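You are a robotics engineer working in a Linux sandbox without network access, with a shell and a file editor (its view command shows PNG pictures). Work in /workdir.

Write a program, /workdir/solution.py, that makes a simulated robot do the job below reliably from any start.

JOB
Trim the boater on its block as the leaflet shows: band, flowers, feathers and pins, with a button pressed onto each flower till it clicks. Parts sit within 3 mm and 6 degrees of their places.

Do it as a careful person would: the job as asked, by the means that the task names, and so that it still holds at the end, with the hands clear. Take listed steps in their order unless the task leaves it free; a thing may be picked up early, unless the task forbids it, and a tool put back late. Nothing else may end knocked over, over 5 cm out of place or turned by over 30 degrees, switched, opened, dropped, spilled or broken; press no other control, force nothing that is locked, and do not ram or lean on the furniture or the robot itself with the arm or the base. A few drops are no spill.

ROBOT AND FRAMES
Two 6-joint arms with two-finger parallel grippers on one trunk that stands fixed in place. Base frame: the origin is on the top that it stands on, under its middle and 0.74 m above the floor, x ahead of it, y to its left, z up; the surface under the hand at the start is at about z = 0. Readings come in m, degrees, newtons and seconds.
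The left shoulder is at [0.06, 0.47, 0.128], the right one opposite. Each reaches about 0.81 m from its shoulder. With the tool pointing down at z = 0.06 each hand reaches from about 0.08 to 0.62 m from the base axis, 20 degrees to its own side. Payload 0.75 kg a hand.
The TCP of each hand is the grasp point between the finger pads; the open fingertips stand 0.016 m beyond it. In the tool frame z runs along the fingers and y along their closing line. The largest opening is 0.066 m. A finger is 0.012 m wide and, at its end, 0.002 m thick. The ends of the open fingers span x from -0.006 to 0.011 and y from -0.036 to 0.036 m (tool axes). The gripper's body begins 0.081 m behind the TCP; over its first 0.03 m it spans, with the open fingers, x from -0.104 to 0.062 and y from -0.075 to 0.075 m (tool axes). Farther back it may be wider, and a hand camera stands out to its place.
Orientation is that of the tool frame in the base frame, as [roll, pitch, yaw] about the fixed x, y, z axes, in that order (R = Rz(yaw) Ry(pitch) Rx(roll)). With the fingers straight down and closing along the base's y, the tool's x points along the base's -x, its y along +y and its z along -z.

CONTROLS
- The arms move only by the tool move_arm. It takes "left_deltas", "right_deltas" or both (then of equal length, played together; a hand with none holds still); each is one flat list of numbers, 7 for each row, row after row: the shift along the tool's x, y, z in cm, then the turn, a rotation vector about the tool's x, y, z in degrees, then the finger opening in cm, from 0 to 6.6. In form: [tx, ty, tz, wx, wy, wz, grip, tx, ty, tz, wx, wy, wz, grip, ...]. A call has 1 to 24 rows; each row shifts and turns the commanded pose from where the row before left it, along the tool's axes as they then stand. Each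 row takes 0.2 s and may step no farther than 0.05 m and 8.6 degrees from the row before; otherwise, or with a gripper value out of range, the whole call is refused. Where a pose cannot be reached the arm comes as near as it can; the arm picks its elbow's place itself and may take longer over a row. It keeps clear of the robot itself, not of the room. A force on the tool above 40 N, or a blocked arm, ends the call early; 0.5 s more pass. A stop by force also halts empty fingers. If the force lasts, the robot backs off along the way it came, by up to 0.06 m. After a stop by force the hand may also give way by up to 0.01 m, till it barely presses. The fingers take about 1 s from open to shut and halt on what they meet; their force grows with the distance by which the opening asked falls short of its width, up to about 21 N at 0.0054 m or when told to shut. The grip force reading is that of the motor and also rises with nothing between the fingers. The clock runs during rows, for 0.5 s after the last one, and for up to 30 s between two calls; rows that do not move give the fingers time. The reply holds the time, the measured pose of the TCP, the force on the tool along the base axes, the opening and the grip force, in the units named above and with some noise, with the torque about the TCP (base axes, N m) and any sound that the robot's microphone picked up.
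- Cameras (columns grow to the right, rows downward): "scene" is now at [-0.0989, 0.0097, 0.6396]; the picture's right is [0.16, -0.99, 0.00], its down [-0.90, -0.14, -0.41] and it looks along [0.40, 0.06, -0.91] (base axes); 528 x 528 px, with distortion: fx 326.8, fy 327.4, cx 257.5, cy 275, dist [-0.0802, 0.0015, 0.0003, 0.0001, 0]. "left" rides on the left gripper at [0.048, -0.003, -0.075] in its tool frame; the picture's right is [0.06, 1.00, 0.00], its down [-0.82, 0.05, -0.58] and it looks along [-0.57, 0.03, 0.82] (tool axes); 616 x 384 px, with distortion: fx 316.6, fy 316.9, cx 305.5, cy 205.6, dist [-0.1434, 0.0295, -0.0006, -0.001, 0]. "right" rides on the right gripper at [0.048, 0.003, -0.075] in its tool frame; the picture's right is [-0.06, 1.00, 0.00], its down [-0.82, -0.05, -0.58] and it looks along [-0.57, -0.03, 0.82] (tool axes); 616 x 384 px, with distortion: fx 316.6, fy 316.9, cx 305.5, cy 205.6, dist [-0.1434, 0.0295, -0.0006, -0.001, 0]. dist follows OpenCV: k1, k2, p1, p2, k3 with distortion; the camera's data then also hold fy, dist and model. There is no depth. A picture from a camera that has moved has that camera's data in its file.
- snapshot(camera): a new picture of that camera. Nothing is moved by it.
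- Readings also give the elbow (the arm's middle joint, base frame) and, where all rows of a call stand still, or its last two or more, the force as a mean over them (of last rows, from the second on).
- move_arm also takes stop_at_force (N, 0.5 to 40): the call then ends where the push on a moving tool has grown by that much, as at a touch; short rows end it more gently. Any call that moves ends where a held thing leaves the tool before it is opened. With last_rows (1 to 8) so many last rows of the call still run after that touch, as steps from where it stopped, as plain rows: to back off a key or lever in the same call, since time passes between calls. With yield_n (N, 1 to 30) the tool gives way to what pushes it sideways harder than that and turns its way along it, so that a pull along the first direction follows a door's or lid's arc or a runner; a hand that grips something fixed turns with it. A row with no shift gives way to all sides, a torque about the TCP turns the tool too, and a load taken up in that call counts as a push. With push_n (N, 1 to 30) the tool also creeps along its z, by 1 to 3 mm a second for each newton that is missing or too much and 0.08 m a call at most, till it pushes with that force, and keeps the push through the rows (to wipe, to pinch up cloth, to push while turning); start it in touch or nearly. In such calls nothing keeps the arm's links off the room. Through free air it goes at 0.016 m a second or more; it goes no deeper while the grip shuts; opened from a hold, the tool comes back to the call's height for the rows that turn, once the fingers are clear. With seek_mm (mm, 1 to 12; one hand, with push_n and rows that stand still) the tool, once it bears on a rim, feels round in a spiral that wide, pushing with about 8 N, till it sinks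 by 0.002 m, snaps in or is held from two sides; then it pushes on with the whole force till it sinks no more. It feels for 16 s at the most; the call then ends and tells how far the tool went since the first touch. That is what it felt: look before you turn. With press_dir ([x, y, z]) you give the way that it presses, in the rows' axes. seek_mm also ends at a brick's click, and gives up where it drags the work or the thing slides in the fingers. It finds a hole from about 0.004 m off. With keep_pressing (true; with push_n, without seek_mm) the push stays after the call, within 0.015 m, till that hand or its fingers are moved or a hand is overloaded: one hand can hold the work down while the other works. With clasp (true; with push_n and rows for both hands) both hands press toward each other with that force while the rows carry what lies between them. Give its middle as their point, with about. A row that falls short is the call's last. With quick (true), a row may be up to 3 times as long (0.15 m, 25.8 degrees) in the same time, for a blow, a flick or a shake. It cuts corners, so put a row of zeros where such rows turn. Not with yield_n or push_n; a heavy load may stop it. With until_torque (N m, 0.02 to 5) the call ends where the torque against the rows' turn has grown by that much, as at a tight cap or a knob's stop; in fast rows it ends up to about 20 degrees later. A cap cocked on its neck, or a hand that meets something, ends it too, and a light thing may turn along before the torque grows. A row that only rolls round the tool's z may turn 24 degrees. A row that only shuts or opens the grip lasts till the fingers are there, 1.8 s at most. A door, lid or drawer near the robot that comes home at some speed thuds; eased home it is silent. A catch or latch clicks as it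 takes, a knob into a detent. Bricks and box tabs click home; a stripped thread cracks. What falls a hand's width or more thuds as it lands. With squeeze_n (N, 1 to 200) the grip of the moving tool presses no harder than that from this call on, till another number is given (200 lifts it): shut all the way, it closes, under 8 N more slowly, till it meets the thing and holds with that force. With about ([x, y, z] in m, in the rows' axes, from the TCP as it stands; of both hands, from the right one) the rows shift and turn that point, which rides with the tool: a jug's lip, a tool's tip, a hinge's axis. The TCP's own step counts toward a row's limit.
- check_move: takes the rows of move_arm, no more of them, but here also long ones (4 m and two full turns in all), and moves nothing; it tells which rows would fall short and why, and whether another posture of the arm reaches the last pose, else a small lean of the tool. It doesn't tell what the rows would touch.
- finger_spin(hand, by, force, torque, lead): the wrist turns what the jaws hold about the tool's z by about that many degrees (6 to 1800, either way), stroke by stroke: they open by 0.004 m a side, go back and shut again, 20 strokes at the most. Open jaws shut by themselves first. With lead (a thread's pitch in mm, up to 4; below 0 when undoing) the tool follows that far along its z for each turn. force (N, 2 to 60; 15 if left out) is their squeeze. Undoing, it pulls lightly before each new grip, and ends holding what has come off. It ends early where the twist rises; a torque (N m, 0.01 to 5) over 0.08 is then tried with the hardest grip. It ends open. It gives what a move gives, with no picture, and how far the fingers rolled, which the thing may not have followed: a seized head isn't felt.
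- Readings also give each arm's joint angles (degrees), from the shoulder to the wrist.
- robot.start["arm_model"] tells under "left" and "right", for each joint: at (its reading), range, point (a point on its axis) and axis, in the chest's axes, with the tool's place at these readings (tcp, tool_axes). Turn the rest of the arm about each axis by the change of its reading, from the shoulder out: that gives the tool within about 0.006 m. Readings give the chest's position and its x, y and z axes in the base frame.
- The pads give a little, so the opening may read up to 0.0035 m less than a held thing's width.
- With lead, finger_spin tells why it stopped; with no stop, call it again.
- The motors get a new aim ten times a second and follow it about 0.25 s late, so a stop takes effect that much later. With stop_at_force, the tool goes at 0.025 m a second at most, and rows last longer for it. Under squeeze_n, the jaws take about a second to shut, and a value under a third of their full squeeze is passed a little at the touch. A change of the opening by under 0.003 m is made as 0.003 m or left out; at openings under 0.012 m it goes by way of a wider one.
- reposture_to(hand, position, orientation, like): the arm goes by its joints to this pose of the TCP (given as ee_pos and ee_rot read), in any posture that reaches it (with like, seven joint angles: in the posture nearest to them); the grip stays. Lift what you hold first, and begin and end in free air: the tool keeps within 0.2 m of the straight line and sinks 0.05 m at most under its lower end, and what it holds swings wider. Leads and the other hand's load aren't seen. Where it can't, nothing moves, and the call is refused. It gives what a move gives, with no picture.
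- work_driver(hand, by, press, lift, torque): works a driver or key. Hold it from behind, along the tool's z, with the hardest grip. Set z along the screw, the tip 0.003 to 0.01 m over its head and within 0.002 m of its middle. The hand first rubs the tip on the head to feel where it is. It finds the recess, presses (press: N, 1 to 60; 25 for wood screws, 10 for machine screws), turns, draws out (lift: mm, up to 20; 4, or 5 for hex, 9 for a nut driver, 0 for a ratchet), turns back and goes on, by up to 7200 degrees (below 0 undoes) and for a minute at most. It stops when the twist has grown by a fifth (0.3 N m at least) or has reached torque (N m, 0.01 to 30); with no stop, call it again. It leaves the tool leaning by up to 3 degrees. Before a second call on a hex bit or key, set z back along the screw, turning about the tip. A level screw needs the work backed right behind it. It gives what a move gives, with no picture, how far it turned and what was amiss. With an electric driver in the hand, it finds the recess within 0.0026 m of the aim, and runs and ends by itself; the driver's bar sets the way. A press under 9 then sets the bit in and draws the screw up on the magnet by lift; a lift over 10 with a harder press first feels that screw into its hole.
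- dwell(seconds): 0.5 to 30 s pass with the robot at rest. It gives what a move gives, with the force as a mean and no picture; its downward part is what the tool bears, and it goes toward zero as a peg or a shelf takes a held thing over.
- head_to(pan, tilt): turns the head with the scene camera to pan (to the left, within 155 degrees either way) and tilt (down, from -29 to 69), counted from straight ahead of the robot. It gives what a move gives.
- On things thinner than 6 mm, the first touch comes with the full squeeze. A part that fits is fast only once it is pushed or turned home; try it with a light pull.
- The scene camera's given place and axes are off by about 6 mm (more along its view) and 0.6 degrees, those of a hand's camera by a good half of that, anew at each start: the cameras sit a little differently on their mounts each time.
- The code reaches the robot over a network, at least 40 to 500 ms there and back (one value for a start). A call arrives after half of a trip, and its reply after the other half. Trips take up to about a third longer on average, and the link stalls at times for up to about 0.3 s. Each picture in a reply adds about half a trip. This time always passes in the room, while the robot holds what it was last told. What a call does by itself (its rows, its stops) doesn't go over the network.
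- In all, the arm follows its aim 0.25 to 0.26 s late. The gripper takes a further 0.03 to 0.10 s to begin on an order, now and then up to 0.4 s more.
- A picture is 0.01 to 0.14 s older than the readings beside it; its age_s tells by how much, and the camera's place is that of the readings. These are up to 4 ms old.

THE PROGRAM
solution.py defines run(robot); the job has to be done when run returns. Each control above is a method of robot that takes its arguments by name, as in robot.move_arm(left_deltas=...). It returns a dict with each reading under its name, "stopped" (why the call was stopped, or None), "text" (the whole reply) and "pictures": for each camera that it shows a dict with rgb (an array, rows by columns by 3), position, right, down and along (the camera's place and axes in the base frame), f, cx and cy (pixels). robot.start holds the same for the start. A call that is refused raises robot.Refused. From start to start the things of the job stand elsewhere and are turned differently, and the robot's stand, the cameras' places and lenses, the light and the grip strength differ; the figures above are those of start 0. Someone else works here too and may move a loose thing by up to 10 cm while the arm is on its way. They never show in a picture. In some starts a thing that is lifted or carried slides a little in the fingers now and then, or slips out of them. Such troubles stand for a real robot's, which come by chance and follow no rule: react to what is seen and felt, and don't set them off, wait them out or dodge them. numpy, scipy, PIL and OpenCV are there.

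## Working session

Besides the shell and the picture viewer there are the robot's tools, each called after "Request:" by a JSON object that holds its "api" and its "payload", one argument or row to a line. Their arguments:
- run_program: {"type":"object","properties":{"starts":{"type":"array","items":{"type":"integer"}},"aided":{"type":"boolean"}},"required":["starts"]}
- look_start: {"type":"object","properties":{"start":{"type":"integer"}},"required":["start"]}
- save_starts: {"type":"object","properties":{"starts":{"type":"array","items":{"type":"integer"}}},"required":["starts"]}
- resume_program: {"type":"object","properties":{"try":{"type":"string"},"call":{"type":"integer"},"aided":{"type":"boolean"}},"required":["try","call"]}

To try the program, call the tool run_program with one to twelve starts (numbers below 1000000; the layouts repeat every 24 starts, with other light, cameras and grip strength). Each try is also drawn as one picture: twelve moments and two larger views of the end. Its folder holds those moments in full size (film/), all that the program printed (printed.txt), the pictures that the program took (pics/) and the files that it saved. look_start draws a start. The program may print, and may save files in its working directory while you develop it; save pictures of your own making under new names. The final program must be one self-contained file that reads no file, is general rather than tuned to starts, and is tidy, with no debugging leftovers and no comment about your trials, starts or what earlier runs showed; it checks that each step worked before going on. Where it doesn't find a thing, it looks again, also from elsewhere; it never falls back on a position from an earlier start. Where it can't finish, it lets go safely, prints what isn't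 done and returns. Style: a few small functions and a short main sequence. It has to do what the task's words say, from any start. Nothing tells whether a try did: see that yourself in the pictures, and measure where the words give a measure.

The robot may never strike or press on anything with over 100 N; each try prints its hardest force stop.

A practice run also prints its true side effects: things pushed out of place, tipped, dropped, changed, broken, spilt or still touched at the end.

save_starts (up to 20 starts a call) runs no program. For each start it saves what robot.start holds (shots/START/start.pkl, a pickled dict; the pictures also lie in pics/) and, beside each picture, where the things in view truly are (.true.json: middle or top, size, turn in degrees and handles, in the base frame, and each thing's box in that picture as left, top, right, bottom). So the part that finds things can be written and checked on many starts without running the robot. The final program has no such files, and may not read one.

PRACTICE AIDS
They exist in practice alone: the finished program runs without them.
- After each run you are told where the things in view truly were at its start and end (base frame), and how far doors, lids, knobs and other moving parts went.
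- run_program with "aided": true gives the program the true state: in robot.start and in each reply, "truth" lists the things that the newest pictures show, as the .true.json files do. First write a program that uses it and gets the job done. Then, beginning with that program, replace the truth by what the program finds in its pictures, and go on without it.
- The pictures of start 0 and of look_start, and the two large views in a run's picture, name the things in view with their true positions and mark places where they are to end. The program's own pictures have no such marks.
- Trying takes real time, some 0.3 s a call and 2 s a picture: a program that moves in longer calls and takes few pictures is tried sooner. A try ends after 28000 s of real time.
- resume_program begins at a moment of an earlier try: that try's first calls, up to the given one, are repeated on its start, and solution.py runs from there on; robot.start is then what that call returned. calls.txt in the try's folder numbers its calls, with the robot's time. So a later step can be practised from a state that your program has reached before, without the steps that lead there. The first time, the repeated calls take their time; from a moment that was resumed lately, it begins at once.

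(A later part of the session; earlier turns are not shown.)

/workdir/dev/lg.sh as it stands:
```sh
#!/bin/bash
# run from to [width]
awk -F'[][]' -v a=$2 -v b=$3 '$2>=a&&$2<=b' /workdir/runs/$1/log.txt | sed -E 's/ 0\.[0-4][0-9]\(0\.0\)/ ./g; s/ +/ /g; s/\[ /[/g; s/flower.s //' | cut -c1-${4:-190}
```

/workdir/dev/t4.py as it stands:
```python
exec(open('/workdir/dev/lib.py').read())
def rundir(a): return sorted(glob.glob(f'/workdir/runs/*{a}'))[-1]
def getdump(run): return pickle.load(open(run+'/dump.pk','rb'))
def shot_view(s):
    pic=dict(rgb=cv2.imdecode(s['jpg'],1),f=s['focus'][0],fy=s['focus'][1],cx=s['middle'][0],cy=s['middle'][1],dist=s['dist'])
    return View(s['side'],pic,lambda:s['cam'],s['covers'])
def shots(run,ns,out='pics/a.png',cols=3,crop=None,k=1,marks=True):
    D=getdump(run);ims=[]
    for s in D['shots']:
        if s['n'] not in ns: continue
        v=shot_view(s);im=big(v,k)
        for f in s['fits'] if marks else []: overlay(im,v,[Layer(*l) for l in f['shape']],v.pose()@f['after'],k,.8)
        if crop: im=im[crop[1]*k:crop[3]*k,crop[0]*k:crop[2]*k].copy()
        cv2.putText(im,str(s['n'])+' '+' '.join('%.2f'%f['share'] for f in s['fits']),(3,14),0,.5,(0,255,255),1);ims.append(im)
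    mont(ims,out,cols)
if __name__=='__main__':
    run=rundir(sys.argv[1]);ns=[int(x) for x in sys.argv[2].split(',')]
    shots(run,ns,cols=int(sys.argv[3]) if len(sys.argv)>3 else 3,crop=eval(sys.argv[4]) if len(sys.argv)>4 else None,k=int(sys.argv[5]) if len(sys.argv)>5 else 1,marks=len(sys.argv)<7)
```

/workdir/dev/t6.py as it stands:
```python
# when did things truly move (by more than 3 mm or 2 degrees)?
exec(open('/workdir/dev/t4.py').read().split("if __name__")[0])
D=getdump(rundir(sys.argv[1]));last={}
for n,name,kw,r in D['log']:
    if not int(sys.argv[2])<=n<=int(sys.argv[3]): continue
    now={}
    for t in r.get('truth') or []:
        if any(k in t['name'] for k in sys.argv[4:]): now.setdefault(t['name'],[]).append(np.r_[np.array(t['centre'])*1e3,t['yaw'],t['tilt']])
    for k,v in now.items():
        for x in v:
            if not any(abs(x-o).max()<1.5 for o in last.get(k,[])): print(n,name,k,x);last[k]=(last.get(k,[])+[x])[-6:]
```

View /workdir/pics/a.png

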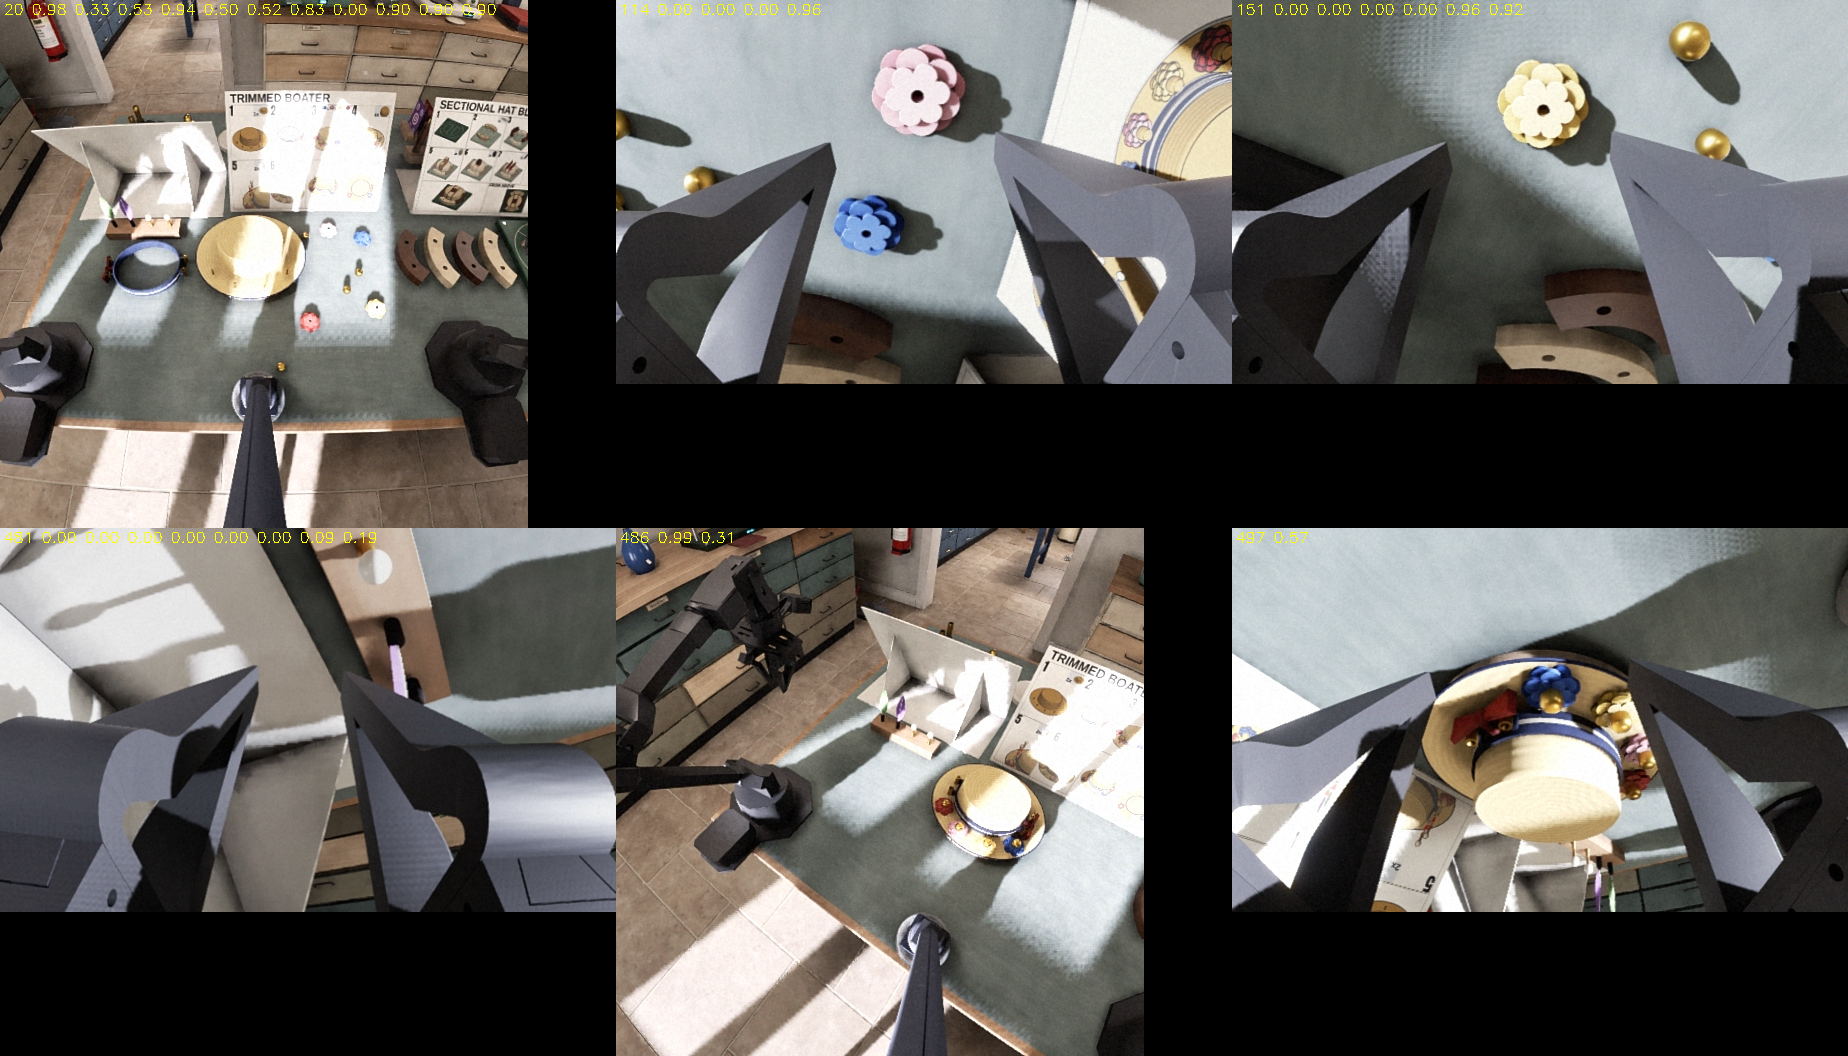

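```bash
cd /workdir && dev/lg.sh 031_start111 225 460 200 | grep -v "descend\|colour" | cut -c1-215 | head -64
```

```text
[226] first r 1.00(1.0) 0.93(0.9) . . 0.67(0.2) 0.99(0.5) blue flower [90.3 -91.7 0. ] yaw 14.3 tilt 0.0 TRUE [90. -89. 6.] 14.0 0
[226] GRIP blue flower right 0 3.3
[228] glance r 0.84(0.6) 0.79(0.2) 0.50(0.0) . . 0.92(0.5) blue flower [90.1 -91.6 0.1] yaw 14.3 tilt 0.0 TRUE [90. -89. 6.] 14.0 0
[234] closed 38.7 [-0.1 0. -0.1 0.2 0.1 -0. ]
[237] hold r 0.93(0.5) 0.84(0.3) . 0.50(0.0) 0.66(0.2) 0.78(1.6) blue flower [87. -93.9 71.8] yaw 13.9 tilt 0.2 TRUE [88. -91. 76.] 14.0 0 | in hand [-1.4 0.1 0.8 0.3 -0.3 -0.4] w38.7
[240] hold r 0.98(0.4) 0.95(0.2) 0.91(0.2) . 1.00(0.3) 0.91(0.1) blue flower [282. -72.9 75. ] yaw -149.5 tilt 1.7 TRUE [281. -73. 79.] -150.0 0 | in hand [-1.1 0. 0.5 0.2 1.5 -0.1] w38.7
[245] hold r 0.97(0.2) 0.98(0.2) 0.83(0.2) . 0.99(0.1) 0.92(0.3) blue flower [281.9 -70.9 54.6] yaw -149.1 tilt 0.4 TRUE [281. -71. 59.] -150.0 1 | in hand [-1.1 0.1 0.5 0.3 1.6 -0. ] w38.7
[248] hold r 1.00(0.2) 0.95(0.3) 0.81(0.1) . 0.99(0.0) 0.93(0.3) blue flower [282.3 -70.7 46.9] yaw -149.2 tilt 0.4 TRUE [281. -71. 51.] -150.0 1 | in hand [-1.1 0.1 0.5 0.3 1.7 -0. ] w38.7
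[252] hold r 0.98(0.2) 0.94(0.6) . . 0.99(0.2) 0.90(0.5) blue flower [282.8 -70.7 33.7] yaw -148.1 tilt 0.6 TRUE [282. -70. 38.] -148.0 1 | in hand [-1.3 0. 0.4 0.5 1.6 0.8] w38.7
[256] rest 0.92(0.4) 0.94(0.2) 0.92(0.1) . 1.00(0.3) 0.99(1.5) blue flower [281.8 -70.8 25.2] yaw 31.1 tilt 0.4 TRUE [282. -70. 31.] -149.0 0 off [-0.2 0.2 1.4 -0.4 -0.3 0.2]
[256] let go hat [342. 19. 55.] -90.0 0 band [341. 15. 38.] -90.0 0
[261] rest 1.00(0.6) 0.91(0.3) 0.92(0.2) 1.00(0.7) 0.89(1.9) 0.97(0.6) red flower [279. 105.8 24.5] yaw 90.8 tilt 0.4 TRUE [280. 107. 31.] 31.0 0 off [-0.5 -0.1 0.2 -0.6 0. 59.9]
[261] inspected red flower True
[261] GRIP red button left 0 3.5
[263] first l 1.00(0.1) 0.94(0.5) 1.00(0.4) . . 0.97(0.7) 0.97(0.7) red button [181. -73.6 -0. ] yaw -4.8 tilt 0.0 TRUE [181. -73. 7.] -16.0 0
[263] GRIP red button left 0 3.1
[265] glance l 1.00(0.3) 0.92(0.2) 0.98(0.2) . . 0.89(0.1) 0.98(0.3) red button [180.9 -73.7 -0. ] yaw -5.7 tilt 0.0 TRUE [181. -73. 7.] -16.0 0
[270] closed 16.7 [-0.1 0. -0. 0.1 -0.2 0.3]
[273] hold l 1.00(0.2) 0.94(0.2) 1.00(0.2) . . 0.93(0.2) 1.00(0.7) red button [180.2 -74.9 64.1] yaw 23.7 tilt 0.5 TRUE [180. -74. 71.] -16.0 0 | in hand [-0.3 0.1 -0.1 0.1 -0.2 0.3] w16.7
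[277] hold l 1.00(1.0) 0.93(0.8) 0.95(0.2) 0.90(0.0) . 0.92(0.3) 1.00(0.7) red button [277.9 107.7 77.9] yaw -29.0 tilt 0.0 TRUE [279. 109. 85.] -69.0 0 | in hand [-0.2 0. -0.1 0.1 -0.2 0.3] w16.7
[282] hold l 1.00(0.3) 0.95(0.3) 0.93(0.2) 0.97(0.1) . 0.90(0.2) 0.97(1.5) red button [280.2 106.4 55.6] yaw -29.1 tilt 0.6 TRUE [281. 107. 63.] -69.0 1 | in hand [-0.4 -0. -0.1 0.1 -0.2 0.3] w16.7
[286] hold l 1.00(0.2) 0.92(0.2) 0.95(0.0) 0.98(0.1) . 0.83(0.1) 0.97(1.7) red button [280.4 106. 49. ] yaw -29.2 tilt 0.6 TRUE [282. 107. 56.] -69.0 1 | in hand [-0.3 -0.1 -0.1 0.1 -0.2 0.3] w16.7
[290] hold l 1.00(0.2) 0.96(0.3) 0.92(0.0) 0.95(0.1) . 0.84(0.2) 0.94(2.1) red button [279.8 106.1 38.1] yaw -29.6 tilt 0.5 TRUE [281. 107. 45.] -70.0 1 | in hand [-0.3 -0.1 -0. 0.1 -0.2 0.3] w16.7
[292] !! move_arm heard: thud
[295] rest 1.00(1.1) . 0.94(0.6) 0.90(0.4) . 0.92(0.8) . red button [281.1 107.3 36. ] yaw 0.6 tilt 0.3 TRUE [208. 239. 7.] -105.0 180 off [0. 0. 0. -0. -0. -0.]
[295] let go hat [343. 20. 55.] -90.0 0 band [343. 16. 38.] -90.0 0
[297] rest 1.00(0.5) . 0.89(0.2) 0.94(0.4) 0.94(0.2) 0.90(0.2) . red button [280.8 107.2 36. ] yaw 0.7 tilt 0.2 TRUE [208. 239. 7.] -105.0 180 off [0. 0. 0. -0. 0. 0.]
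[299] rest 1.00(0.8) . 0.92(0.6) . . 0.92(0.4) . red button [280.5 107.3 36. ] yaw 0.6 tilt 0.3 TRUE [208. 239. 7.] -105.0 180 off [0. 0. 0. 0. -0. 0.]
[301] rest 1.00(0.3) . 0.92(0.1) 0.93(0.4) 0.95(0.2) 0.90(0.2) . red button [280.6 107.2 36. ] yaw 0.6 tilt 0.3 TRUE [208. 239. 7.] -105.0 180 off [0. 0. 0. -0. 0. 0.]
[301] PRINT the red button is not where it was; trying again
[304] survey hath(342,19) holh(421,290) eas0(492,-186) eas1(490,-643) eas2(672,312) redb(327,-187) yelb(205,237) pinb(422,-269) blub(280,-284)
[304] GRIP red button right 0 9.5
[306] first r 1.00(1.0) 0.96(1.0) 0.84(0.3) 0.94(0.1) . 1.00(0.5) 1.00(0.2) red button [327.7 -187.5 -0. ] yaw 29.8 tilt 0.0 TRUE [327. -188. 7.] -102.0 0
[306] GRIP red button right 0 9.2
[308] first r 1.00(0.4) 0.92(1.0) . . . 0.85(0.4) 1.00(0.3) red button [327.9 -188.1 0. ] yaw 54.4 tilt 0.0 TRUE [327. -188. 7.] -102.0 0
[308] GRIP red button right 0 9.5
[310] first r 1.00(0.9) . . . . 1.00(0.2) 1.00(1.0) red button [328.8 -188. 0. ] yaw 54.0 tilt 0.0 TRUE [327. -188. 7.] -102.0 0
[312] glance r 1.00(0.3) . . . . . 1.00(0.3) red button [328.9 -188.1 -0. ] yaw 52.0 tilt 0.1 TRUE [327. -188. 7.] -102.0 0
[318] closed 16.3 [-0.2 -0. -0.6 -0. -0. 0. ]
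[321] hold r 1.00(0.5) . . . . 1.00(0.2) 1.00(1.7) red button [328.2 -189.5 67.3] yaw 142.3 tilt 0.1 TRUE [327. -189. 73.] -105.0 0 | in hand [-0.7 0.1 -0.9 -0. -0. 0. ] w16.1
[321] relay [125. -10.5 0. ]
[323] hold r 1.00(1.2) 0.85(0.6) 0.91(0.2) . . . 1.00(1.5) red button [129.1 -10.9 32.5] yaw 119.7 tilt 0.6 TRUE [128. -9. 38.] -127.0 1 | in hand [-0.7 -0.1 -1. -0. -0. 0. ] w16.1
[327] hold r 1.00(0.2) . . . . . 1.00(2.4) red button [124.7 -10. 13.1] yaw 120.1 tilt 0.4 TRUE [124. -8. 19.] -127.0 0 | in hand [-0.6 -0. -0.9 -0. -0. 0. ] w16.1
[332] hold r . . . . . . 1.00(3.8) red button [124.2 -10.4 4.8] yaw 119.7 tilt 0.3 TRUE [124. -9. 11.] -127.0 0 | in hand [-0.4 0. -0.9 -0. -0. 0. ] w16.1
[334] hold r . . . . . . 1.00(1.6) red button [124.3 -10.5 1. ] yaw 120.1 tilt 0.3 TRUE [124. -8. 7.] -127.0 0 | in hand [-0.9 -0. -1.1 -0. -0. 0. ] w16.1
[339] rest 1.00(0.1) 0.91(0.2) 0.95(0.6) . . . 1.00(1.3) red button [124.4 -10. 0.1] yaw 120.0 tilt 0.0 TRUE [124. -8. 7.] -127.0 0 off 
[339] let go hat [343. 20. 55.] -90.0 0 band [343. 16. 38.] -90.0 0
[339] GRIP red button left 0 5.2
[344] first l 1.00(0.3) 0.95(0.6) . 0.56(0.3) . 0.89(0.6) 1.00(0.1) red button [124.2 -10.3 0. ] yaw 54.9 tilt 0.0 TRUE [124. -8. 7.] -127.0 0
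[344] GRIP red button left 0 4.1
[346] glance l 1.00(0.2) 0.93(0.1) 1.00(0.1) . . 1.00(0.2) 0.97(0.4) red button [124.1 -10.4 0. ] yaw 51.5 tilt 0.0 TRUE [124. -8. 7.] -127.0 0
[352] closed 16.5 [-0.4 -0. 1. -0.1 0.2 -0. ]
[355] hold l 1.00(0.2) 0.93(0.4) . . . 0.90(0.2) 1.00(0.5) red button [123. -11.3 64.2] yaw 21.5 tilt 0.9 TRUE [123. -9. 71.] -127.0 1 | in hand [-0.5 -0. 0.9 -0.1 0.2 -0. ] w16.5
[357] hold l 1.00(1.5) . 0.96(0.2) 0.90(0.3) . 0.92(0.8) 0.93(0.8) red button [279.8 109.3 77.3] yaw -29.5 tilt 0.1 TRUE [281. 110. 84.] -178.0 0 | in hand [-0.5 0. 1. -0.1 0.2 -0. ] w16.5
[362] hold l 1.00(0.3) . 0.92(0.2) 0.90(0.4) . 0.95(0.1) 0.90(1.2) red button [281.5 107.2 56.1] yaw -29.1 tilt 0.3 TRUE [283. 108. 63.] -178.0 0 | in hand [-0.6 -0.1 0.9 -0.1 0.2 -0. ] w16.5
[365] hold l 1.00(0.2) . 0.92(0.2) 0.94(0.3) . 0.76(0.1) 1.00(0.7) red button [281.5 106.4 48.1] yaw -29.3 tilt 0.3 TRUE [283. 108. 55.] -178.0 0 | in hand [-0.6 -0.1 1. -0.1 0.2 -0. ] w16.5
[371] hold l 1.00(0.2) . 0.90(0.3) 0.95(0.4) . 0.74(0.3) 0.97(2.0) red button [283.1 105.2 43.1] yaw -29.3 tilt 1.1 TRUE [284. 106. 51.] 176.0 13 | in hand [-0.5 -0. 1. -0.1 0.2 -0. ] w16.3
[373] hold l 1.00(0.2) . 0.92(0.2) 0.90(0.2) . 1.00(0.4) 0.93(2.6) red button [283.6 104.7 61.8] yaw -29.4 tilt 1.3 TRUE [284. 106. 69.] 175.0 13 | in hand [-0.3 0.2 1.1 -0.1 0.2 -0. ] w16.3
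[376] hold l 1.00(0.2) . 0.92(0.2) 0.90(0.2) . 1.00(0.0) 0.93(3.2) red button [280.7 106.6 56.2] yaw -29.4 tilt 1.2 TRUE [282. 108. 63.] 175.0 14 | in hand [-0.6 -0.1 1. -0.1 0.2 -0. ] w16.3
[382] hold l 1.00(0.2) . 0.94(0.1) 0.96(0.3) . 0.80(0.0) 1.00(2.6) red button [280.8 106.7 48.1] yaw -29.6 tilt 1.2 TRUE [282. 108. 55.] 175.0 14 | in hand [-0.6 -0. 1. -0.1 0.2 -0. ] w16.3
[386] hold l 1.00(0.3) . 0.92(0.5) 0.92(0.2) . 0.89(0.4) 0.86(1.6) red button [281.1 106.7 38.5] yaw -29.4 tilt 1.3 TRUE [282. 108. 46.] 174.0 11 | in hand [-0.3 -0.2 1.1 -0.1 0.3 -0. ] w16.3
[391] rest 1.00(0.2) . 0.94(0.2) 0.92(0.2) . 0.83(0.5) 1.00(0.4) red button [281.5 107.4 35.9] yaw 0.5 tilt 0.4 TRUE [281. 109. 45.] 174.0 0 off [-0.2 -0.3 -0.1 0. 0. -0. ]
[391] let go hat [343. 20. 55.] -90.0 0 band [343. 16. 38.] -90.0 0
[394] glance l 1.00(0.4) . 0.97(0.1) 0.90(0.3) . 1.00(0.2) 0.94(0.3) red button [281.4 107.2 36.1] yaw 0.5 tilt 0.4 TRUE [281. 109. 45.] 174.0 0
```

```bash
cd /workdir && cat dev/t5.py | head -20; python3 dev/t5.py 031_start111 286 294 "gilt" "red felt" boater | cut -c1-330
```

```text
exec(open('/workdir/dev/t4.py').read().split("if __name__")[0])
run=rundir(sys.argv[1]);a,b=int(sys.argv[2]),int(sys.argv[3]);names=sys.argv[4:]
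np.set_printoptions(precision=1,suppress=True,linewidth=220)
for n,name,kw,r in getdump(run)['log']:
    if a<=n<=b:
        tr=' '.join(f"{t['name'][-8:]} {np.array(t['centre'])*1e3} {t['yaw']} {t['tilt']}" for t in r.get('truth') or [] if any(x in t['name'] for x in names))
        h=[s for s in SIDE if s+'_deltas' in kw]
        if h:
            h=h[0];d=np.reshape(kw[h+'_deltas'],(-1,7))
            print(n,h[0],len(d),'p',np.array(r[h+'_ee_pos'])*1e3,np.array(r[h+'_ee_rot']),'w %.1f'%(r[h+'_gripper_width']*1e3),'F',r[h+'_wrist_force'],r.get('stopped') or '',r.get('heard') or '',tr)
        else: print(n,name,tr)
286 snapshot t flower [280. 107.  31.] 31.0 0 s button [ 327. -188.    7.] -102.0 0 s button [282. 107.  56.] -69.0 1 s button [ 278. -284.    7.] 3.0 0 s button [ 421. -270.    7.] 8.0 0 n boater [342.  19.  55.] -90.0 0
287 l 4 p [280.1 103.7  64.8] [-177.6   -0.5  146.5] w 16.7 F [0.1, -0.7, 3.3]   t flower [280. 107.  31.] 31.0 0 s button [ 327. -188.    7.] -102.0 0 s button [281. 108.  52.] -69.0 1 s button [ 278. -284.    7.] 3.0 0 s button [ 421. -270.    7.] 8.0 0 n boater [342.  19.  55.] -90.0 0
288 l 4 p [280.5 102.6  60.1] [-177.6   -0.5  146.4] w 16.7 F [-0.3, -0.7, 2.9]   t flower [280. 107.  31.] 31.0 0 s button [ 327. -188.    7.] -102.0 0 s button [281. 107.  47.] -69.0 1 s button [ 278. -284.    7.] 3.0 0 s button [ 421. -270.    7.] 8.0 0 n boater [342.  19.  55.] -90.0 0
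289 l 3 p [280.5 102.7  58.5] [-177.5   -0.3  146.1] w 16.7 F [-0.8, 2.2, 2.0]   t flower [280. 107.  31.] 31.0 0 s button [ 327. -188.    7.] -102.0 0 s button [281. 107.  45.] -70.0 1 s button [ 278. -284.    7.] 3.0 0 s button [ 421. -270.    7.] 8.0 0 n boater [342.  19.  55.] -90.0 0
290 snapshot t flower [280. 107.  31.] 31.0 0 s button [ 327. -188.    7.] -102.0 0 s button [281. 107.  45.] -70.0 1 s button [ 278. -284.    7.] 3.0 0 s button [ 421. -270.    7.] 8.0 0 n boater [342.  19.  55.] -90.0 0
291 l 5 p [280.5 102.7  58.2] [-177.5   -0.3  146.1] w 17.6 F [-2.2, 1.9, 3.4]   t flower [280. 107.  31.] 31.0 0 s button [ 327. -188.    7.] -102.0 0 s button [281. 107.  45.] -70.0 0 s button [ 278. -284.    7.] 3.0 0 s button [ 421. -270.    7.] 8.0 0 n boater [342.  19.  55.] -90.0 0
292 l 5 p [280.5 102.1  58.5] [-177.5   -0.1  146.2] w 28.4 F [0.5, -1.0, 2.3]  thud t flower [281. 108.  31.] -66.0 0 s button [ 327. -188.    7.] -102.0 0 s button [208. 239.   7.] -105.0 180 s button [ 278. -284.    7.] 3.0 0 s button [ 421. -270.    7.] 8.0 0 n boater [343.  20.  55.] -90.0 0
293 l 3 p [281.7 101.4  67.3] [-177.6   -0.1  146.1] w 28.4 F [1.1, -1.4, -5.5]   t flower [281. 108.  31.] -66.0 0 s button [ 327. -188.    7.] -102.0 0 s button [208. 239.   7.] -105.0 180 s button [ 278. -284.    7.] 3.0 0 s button [ 421. -270.    7.] 8.0 0 n boater [343.  20.  55.] -90.0 0
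294 l 6 p [282.4 100.5 117.3] [-177.5    0.   146. ] w 28.4 F [1.2, -1.4, -5.3]   t flower [281. 108.  31.] -66.0 0 s button [ 327. -188.    7.] -102.0 0 s button [208. 239.   7.] -105.0 180 s button [ 278. -284.    7.] 3.0 0 s button [ 421. -270.    7.] 8.0 0 n boater [343.  20.  55.] -90.0 0
```

```bash
cd /workdir && cat dev/t13.py; python3 dev/t13.py 031 | cut -c1-200
```

```text
# jolts: flowers on the hat that moved while not held; hat moves
exec(open('/workdir/dev/t4.py').read().split("if __name__")[0])
import re
for run in sorted(glob.glob('/workdir/runs/'+sys.argv[1]+'_start*')):
    if not os.path.exists(run+'/dump.pk'): continue
    D=getdump(run);L=[(int(m[1]),m[2]) for m in re.finditer(r'^\[(\d+)\] (.*)$',open(run+'/log.txt').read(),re.M)]
    last={};hat=None;out=[]
    for n,name,kw,r in D['log']:
        ev=[];tr={t['name']:t for t in r.get('truth') or []}
        part=([l.split()[1:-3] for k,l in L if k<n and l.startswith('GRIP')] or [['-']])[-1]
        for k,t in tr.items():
            if 'felt' in k or 'band' in k or 'boater' in k:
                x=np.r_[np.array(t['centre'])*1e3,t['yaw'],t['tilt']]
                if k in last and last[k][0]==n-1 and 29<last[k][1][2]<56 and ('boater' in k or (k.split()[0] if 'felt' in k else 'band') not in part or 'button' in part and 'band' not in k or 'band' in k and 'band' not in part):
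                    d=x-last[k][1];d[3]=wrap(d[3])
                    if abs(d[3])>3.5 or abs(d[:2]).max()>3.5 or abs(d[2])>1.5 or abs(d[4])>2.5: ev.append('%s %s'%(k.split()[0],d.astype(int)))
                last[k]=(n,x)
        if ev:
            nxt=[l for k,l in L if k>=n][0].strip()[:12];h='left' if 'left_deltas' in kw else 'right'
            out.append('  %d %s >%s F%s %s%s: %s'%(n,' '.join(part),nxt,np.round(r[h+'_wrist_force']).astype(int),r.get('heard') or '',' sq%d'%kw['squeeze_n'] if 'squeeze_n' in kw else '','; '.join(ev)))
    print(run.split('/')[-1],len(D['log']),*['\n'+re.sub(' +',' ',o)[:170] for o in out[:4]])
031_start111 981 
 292 red flower's button >!! move_arm F[ 0 -1 2] thud: red [ 1 1 0 -97 0]
031_start113 752
031_start117 706
031_start118 608 
 201 blue flower >descend left F[-2 0 4] : red [ -1 0 0 -12 0]
031_start119 707
031_start120 625
031_start121 721
031_start122 749 
 81 band >rest 0.98(0. F[-2 4 0] : plain [1 0 2 1 0]
031_start123 923
031_start58 793 
 140 yellow flower >descend left F[ 1 -1 2] : pink [ 2 1 -2 0 0] 
 141 yellow flower >descend left F[0 1 3] : pink [-1 0 -7 1 6] 
 142 yellow flower >descend left F[0 2 4] : pink [-1 0 -4 0 0] 
 144 yellow flower >rest 1.00(0. F[ -3 -10 0] : pink [ 0 0 -9 0 -8]
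```

```bash
cd /workdir && dev/lg.sh 031_start118 186 335 200 | grep -v "colour" | sed -E 's/ flower//; s/\| in hand/|/' | cut -c1-175 | head -75
```

```text
[187] hold r 1.00(0.4) . . . . 0.78(1.8) blue [310.1 -303.3 71.1] yaw 21.4 tilt 1.7 TRUE [311. -303. 75.] 22.0 1 | [-0.7 0.2 1.6 0.2 1. -0.2] w37.5
[189] hold r 0.98(0.2) 0.93(0.4) 0.82(0.2) . 0.90(0.8) 0.80(0.8) blue [235.4 -120.9 78.2] yaw 29.7 tilt 0.6 TRUE [235. -121. 82.] 30.0 1 | [-0.8 0.2 1.8 -0.1 0.5 -0.4] w37.5
[193] descend left -0.5 [-0.3 0.1 0.5 -0.1 0. -0. ] [0.3, 0.5, 4.3]
[194] hold r 1.00(0.2) 0.93(0.1) 0.90(0.1) . 0.96(0.1) 0.80(0.6) blue [235.3 -118.8 53.9] yaw 30.3 tilt 0.7 TRUE [234. -119. 57.] 31.0 1 | [-0.8 0.2 1.8 -0.1 -0.1 -0.2] w37.5
[198] descend left -1.1 [-0.3 -0. 1. -0.2 -0.7 -0. ] [-1.4, -1.4, 1.0]
[199] hold r 1.00(0.1) 0.91(0.1) 0.78(0.0) . 0.98(0.1) 0.79(0.7) blue [235.4 -118.9 46.5] yaw 30.3 tilt 0.9 TRUE [235. -119. 50.] 31.0 1 | [-0.9 0.2 1.9 0.2 0.2 -0.1] w37.5
[202] descend left 1.2 [0.5 0.3 -1.2 -0.3 -0.6 0.2] [0.3, 2.3, 5.2]
[203] hold r 1.00(0.3) 0.93(0.4) 0.68(0.1) . 0.97(1.6) 0.69(0.0) 0.71(0.0) 0.69(2.8) blue [233.2 -119.8 35.4] yaw 30.7 tilt 6.2 TRUE [233. -120. 39.] 30.0 7 | [-2.8 0.3 2.9 0.
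[205] hold r 0.98(0.6) 0.92(0.9) 0.87(0.4) . 0.86(0.4) 0.73(1.4) blue [234.8 -120.3 59.7] yaw 30.4 tilt 6.2 TRUE [235. -121. 63.] 30.0 8 | [-2.7 0.3 3.2 0.5 6.8 0.3] w39.2
[207] descend left -2.7 [-1.6 -1. 3.4 -0.4 6.5 -0.3] [1.1, 1.7, 3.2]
[208] hold r 1.00(0.2) 0.92(0.3) 0.90(0.1) . 0.97(0.1) 0.72(1.5) blue [236.6 -120. 52.1] yaw 31.0 tilt 7.1 TRUE [237. -120. 56.] 31.0 8 | [-2.8 0.3 3.3 0.3 7.4 0.3] w39.2
[209] descend left 1.9 [-1.7 -0.4 -1.1 -0.4 7.2 -0.1] [-0.3, 1.2, 3.5]
[210] hold r 1.00(0.2) 0.92(0.1) 0.83(0.1) . 0.95(0.1) 0.69(0.0) 0.71(0.0) 0.69(1.3) blue [236. -119.8 49.3] yaw 30.9 tilt 7.2 TRUE [236. -120. 53.] 30.0 8 | [-2.8 0.3 3.3 0.4
[215] descend left -0.6 [-1.4 0. 1.4 -0.4 6.5 -0.1] [-0.3, 1.7, 5.4]
[216] hold r 0.98(0.5) 0.91(0.3) 0.76(0.2) . 0.94(0.5) 0.60(0.0) 0.59(0.0) 0.60(3.4) blue [234.6 -120.2 33.8] yaw 31.5 tilt 6.8 TRUE [234. -121. 38.] 30.0 8 | [-4.4 0.2 4.5 0.
[218] hold r 1.00(0.4) 0.92(0.6) 0.85(0.4) . 0.89(0.5) 0.80(1.6) blue [236.1 -121.2 59.2] yaw 29.1 tilt 7.2 TRUE [236. -122. 63.] 30.0 7 | [-4.2 0.2 4.2 0.1 7.9 -0.8] w41.2
[218] PRINT the blue does not go home; trying again
[220] relay [125. 46.5 0. ]
[224] hold r 1.00(0.9) . 0.88(0.4) . . 0.96(1.5) blue [127.8 45.2 31.7] yaw 59.8 tilt 1.7 TRUE [125. 45. 36.] 60.0 1 | [-4. 0.1 3.8 -0.2 9. -1.1] w41.2
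[227] descend left 1.5 [-0.3 -0.8 -1.4 0.1 0.1 0.3] [0.0, 0.2, 3.5]
[228] hold r 1.00(0.1) . 0.93(0.3) . . 0.95(1.7) blue [125.7 46. 12.5] yaw 59.7 tilt 0.1 TRUE [122. 45. 17.] 60.0 1 | [-4. 0.1 3.8 -0.3 8.9 -1. ] w41.2
[232] descend left -0.6 [0.3 -0.1 0.5 -0.2 -0.2 0.1] [0.9, 2.8, 1.6]
[233] hold r 1.00(0.2) . 0.80(0.2) . . 0.94(1.7) blue [125. 46.4 3.3] yaw 59.9 tilt 0.3 TRUE [122. 46. 7.] 61.0 1 | [-4. 0.1 3.8 -0.2 8.9 -1. ] w41.2
[234] descend left 0.4 [0.5 -0.2 -0.5 -0.3 -0.3 0.2] [0.1, 2.8, 8.2]
[235] hold r 1.00(0.2) . 0.76(0.4) . . 0.94(1.8) blue [125. 46.3 2. ] yaw 59.9 tilt 0.4 TRUE [122. 45. 6.] 60.0 1 | [-4. 0.1 3.8 -0.2 9. -1. ] w41.2
[239] rest 1.00(1.0) . 0.90(0.9) . 0.74(3.3) 0.94(0.9) blue [125.2 46.7 0.7] yaw 120.2 tilt 0.0 TRUE [121. 46. 6.] 61.0 0 off 
[239] let go hat [292. -31. 55.] -88.0 0 band [293. -36. 38.] -89.0 0
[239] GRIP blue right 1 3.4
[241] first r 0.95(0.6) 0.96(0.5) . . . 0.94(0.5) blue [125.1 46.6 0.7] yaw 120.5 tilt 0.0 TRUE [121. 46. 6.] 61.0 0
[241] GRIP blue right 1 3.4
[243] first r 1.00(0.2) . . . . 0.96(0.6) blue [125.2 46.9 0.8] yaw 120.6 tilt 0.1 TRUE [121. 46. 6.] 61.0 0
[243] GRIP blue right 0 4.0
[245] first r 1.00(0.4) . . . . 0.99(0.2) blue [125.1 47.1 0.8] yaw -179.7 tilt 0.1 TRUE [121. 46. 6.] 61.0 0
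[247] glance r . . . . . 0.95(0.4) blue [125.2 47. 0.8] yaw -179.7 tilt 0.1 TRUE [121. 46. 6.] 61.0 0
[253] descend left -1.4 [-0.5 0.6 1.4 -0.2 0. -0. ] [-1.8, -5.6, 1.7]
[254] closed 40.0 [-0.5 -0. 1.5 -0.2 -0. -0. ]
[257] hold r . . . . . 0.84(0.9) blue [125.6 47.2 63.5] yaw -179.0 tilt 0.1 TRUE [122. 46. 69.] 61.0 0 | [-0.2 -0. 0.7 -0.6 -0.3 0.6] w40.0
[262] hold r 1.00(1.4) 0.89(1.0) 0.90(0.4) . 0.78(2.8) 0.93(0.3) blue [236.3 -123.5 76.9] yaw -148.5 tilt 0.7 TRUE [234. -124. 83.] 92.0 1 | [-0.2 -0. 0.7 0.1 -0.1 0.6] w40.0
[266] descend left -0.5 [-0.1 0.3 0.5 -0.3 -0.7 0.3] [-0.4, 0.3, 3.2]
[267] hold r 1.00(0.4) 0.86(0.4) 0.77(0.2) . 0.82(0.1) 0.91(0.2) blue [237.7 -121.4 54.2] yaw -148.2 tilt 0.7 TRUE [236. -122. 60.] 92.0 1 | [-0.2 0. 0.7 0.1 -0.1 0.6] w40.0
[271] descend left -1.2 [-0.3 0.3 1.2 -0.2 -0.3 0. ] [-1.3, -2.6, 0.3]
[272] hold r 1.00(0.4) 0.87(0.2) . . 0.82(0.1) 0.91(0.2) blue [237.8 -121.3 47. ] yaw -147.9 tilt 0.4 TRUE [236. -122. 53.] 93.0 1 | [-0.3 0. 0.7 0.2 0. 0.6] w40.0
[276] descend left 1.0 [-0.3 -0.5 -1. -0.3 0.1 -0.3] [-0.9, -0.4, 4.0]
[277] hold r 1.00(0.8) 0.80(0.7) . . 0.96(0.3) 0.63(0.0) 0.61(0.0) 0.63(1.6) blue [236.5 -121.7 33.7] yaw -146.0 tilt 7.6 TRUE [235. -122. 40.] 94.0 8 | [1. 0.4 0.2 5.8 -4.7 2
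[281] rest 0.96(0.6) 0.89(0.7) 0.82(0.1) . 0.74(0.1) 0.98(1.3) blue [237.2 -120.9 25.9] yaw 92.6 tilt 0.7 TRUE [235. -122. 31.] 93.0 0 off [-0.5 0.2 1.2 -0.8 -0.5 60.5]
[281] let go hat [292. -31. 55.] -88.0 0 band [293. -36. 38.] -89.0 0
[286] rest 0.99(0.3) 0.94(0.4) 0.97(0.2) 0.97(0.3) 0.91(1.8) 0.98(0.4) red [231.5 55.4 25. ] yaw 79.5 tilt 0.6 TRUE [228. 56. 31.] -160.0 0 off [-0.4 0.1 0.1 -0.9 0.1 47.7]
[286] inspected red False
[286] GRIP red left 0 4.6
[288] first l 1.00(0.4) 0.96(0.2) 0.91(0.5) . 0.95(0.4) 0.95(0.6) red [231.1 55.6 25.2] yaw 79.8 tilt 0.4 TRUE [228. 56. 31.] -160.0 0
[288] GRIP red left 0 3.9
[290] glance l 1.00(0.3) 0.94(0.2) . . 0.94(0.1) 0.98(0.2) red [231.1 55.5 25.3] yaw 79.9 tilt 0.4 TRUE [228. 56. 31.] -160.0 0
[295] descend left 0.3 [0.4 0.1 -0.3 0.1 0.2 0.1] [0.4, -0.1, 2.8]
[296] closed 39.5 [1.2 0. 1.1 0.1 -0.5 0. ]
[299] hold l 1.00(1.0) 0.96(0.7) 0.90(0.2) . 1.00(0.1) 0.98(0.5) red [230.4 54.7 75.2] yaw -39.4 tilt 0.3 TRUE [227. 55. 81.] -159.0 0 | [0.7 -0. 1.1 -0.3 -0.8 0.3] w39.8
[301] hold l 1.00(0.2) 0.96(0.5) 0.95(0.2) . 0.84(0.2) 0.94(0.2) red [231.7 55.2 80.2] yaw -28.1 tilt 0.2 TRUE [228. 56. 85.] -148.0 1 | [0.7 -0. 1.2 -0.1 -0.8 0.4] w39.8
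[304] descend left 1.5 [0.7 1.1 -1.5 -0.5 0.2 -0.2] [0.4, 0.1, 3.7]
[305] hold l 0.98(0.2) 0.96(0.2) 0.94(0.1) . 0.84(0.1) 0.94(0.2) red [231.4 56.5 56.6] yaw -27.8 tilt 0.7 TRUE [228. 57. 62.] -147.0 1 | [0.7 -0.1 1.2 -0.4 -0.7 0.3] w39.8
[308] descend left 0.0 [-0.2 -0.1 -0. 0.2 0.3 0. ] [-0.3, 0.2, 0.3]
[309] hold l 1.00(0.3) 0.94(0.1) 0.96(0.2) . 0.79(0.1) 0.92(0.2) red [231.3 55. 48.4] yaw -28.0 tilt 0.6 TRUE [228. 55. 53.] -147.0 1 | [0.7 -0. 1.2 -0.4 -0.6 0.3] w39.8
[313] descend left -0.5 [0.2 0.5 0.5 0.3 -0. -0.1] [-0.3, -1.8, 3.4]
[314] hold l 0.99(0.2) . 0.78(0.1) . 0.85(0.5) 0.92(0.4) red [231.3 55.9 33.5] yaw -27.5 tilt 3.6 TRUE [228. 56. 39.] -147.0 5 | [0.4 -0.1 1.2 -1. 2.6 0.7] w39.8
[316] hold l 0.98(0.4) . . . 0.84(0.3) 0.96(0.4) red [232.4 54.6 61.4] yaw -27.6 tilt 3.9 TRUE [229. 55. 67.] -147.0 5 | [0.3 -0.1 1.4 -0.6 3. 0.8] w39.8
[318] descend left -0.3 [-2.1 -0.3 0.6 0.5 4.3 0.1] [0.2, 0.6, 3.2]
[319] hold l 0.98(0.3) . . . 0.77(0.1) 0.95(0.3) red [230.3 52.8 55. ] yaw -26.7 tilt 4.3 TRUE [227. 53. 61.] -146.0 5 | [0.3 -0.1 1.4 -0.6 2.8 0.9] w39.8
[322] descend left -0.8 [-0.8 0.2 1. 0.6 4.5 -0.1] [0.7, -1.8, 2.1]
[323] hold l 1.00(0.3) . . . 0.84(0.1) 0.96(0.2) red [229.4 53.8 47.3] yaw -26.7 tilt 4.9 TRUE [227. 54. 53.] -146.0 6 | [0.3 -0.1 1.3 -0.9 2.9 0.8] w39.8
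[327] descend left 1.0 [-1.8 0.4 -0.7 1. 4.8 -0.1] [0.8, -0.8, 8.8]
[328] hold l 0.99(0.5) 0.92(4.6) 0.94(0.4) . 0.75(1.3) 0.59(0.0) 0.61(0.0) 0.59(2.7) red [230.2 53.8 37.7] yaw -24.3 tilt 2.9 TRUE [226. 54. 48.] -143.0 7 | [0.5 0.1 3.9 2.5 -
[330] hold l 0.99(0.5) 0.94(0.3) 0.94(0.2) . 0.72(0.1) . . 0.47(3.0) red [228.1 56.3 57. ] yaw -21.9 tilt 5.9 TRUE [223. 57. 68.] -138.0 23 | [-0.3 -0.2 5.9 0.3 -8.3 5.7] w41.
[330] PRINT the red does not go home; trying again
[332] relay [125. 46.5 0. ]
[334] hold l 1.00(1.1) 0.93(0.4) 1.00(0.2) . 1.00(0.7) . . 0.47(2.8) red [127.8 50. 35. ] yaw -58.8 tilt 1.0 TRUE [124. 50. 45.] -177.0 16 | [-0.6 -0. 7.1 0.7 -8.9 6.7] w41.4
```

```bash
cd /workdir && python3 dev/t6.py 031_start118 20 330 boater | cut -c1-100; python3 dev/t4.py 031_start118 199,203,272,277,309,314 3 "(150,60,470,300)" 2
```

```text
24 move_arm plain boater [292. -30.  55. -90.   0.]
215 move_arm plain boater [292. -30.  55. -88.   0.]
```

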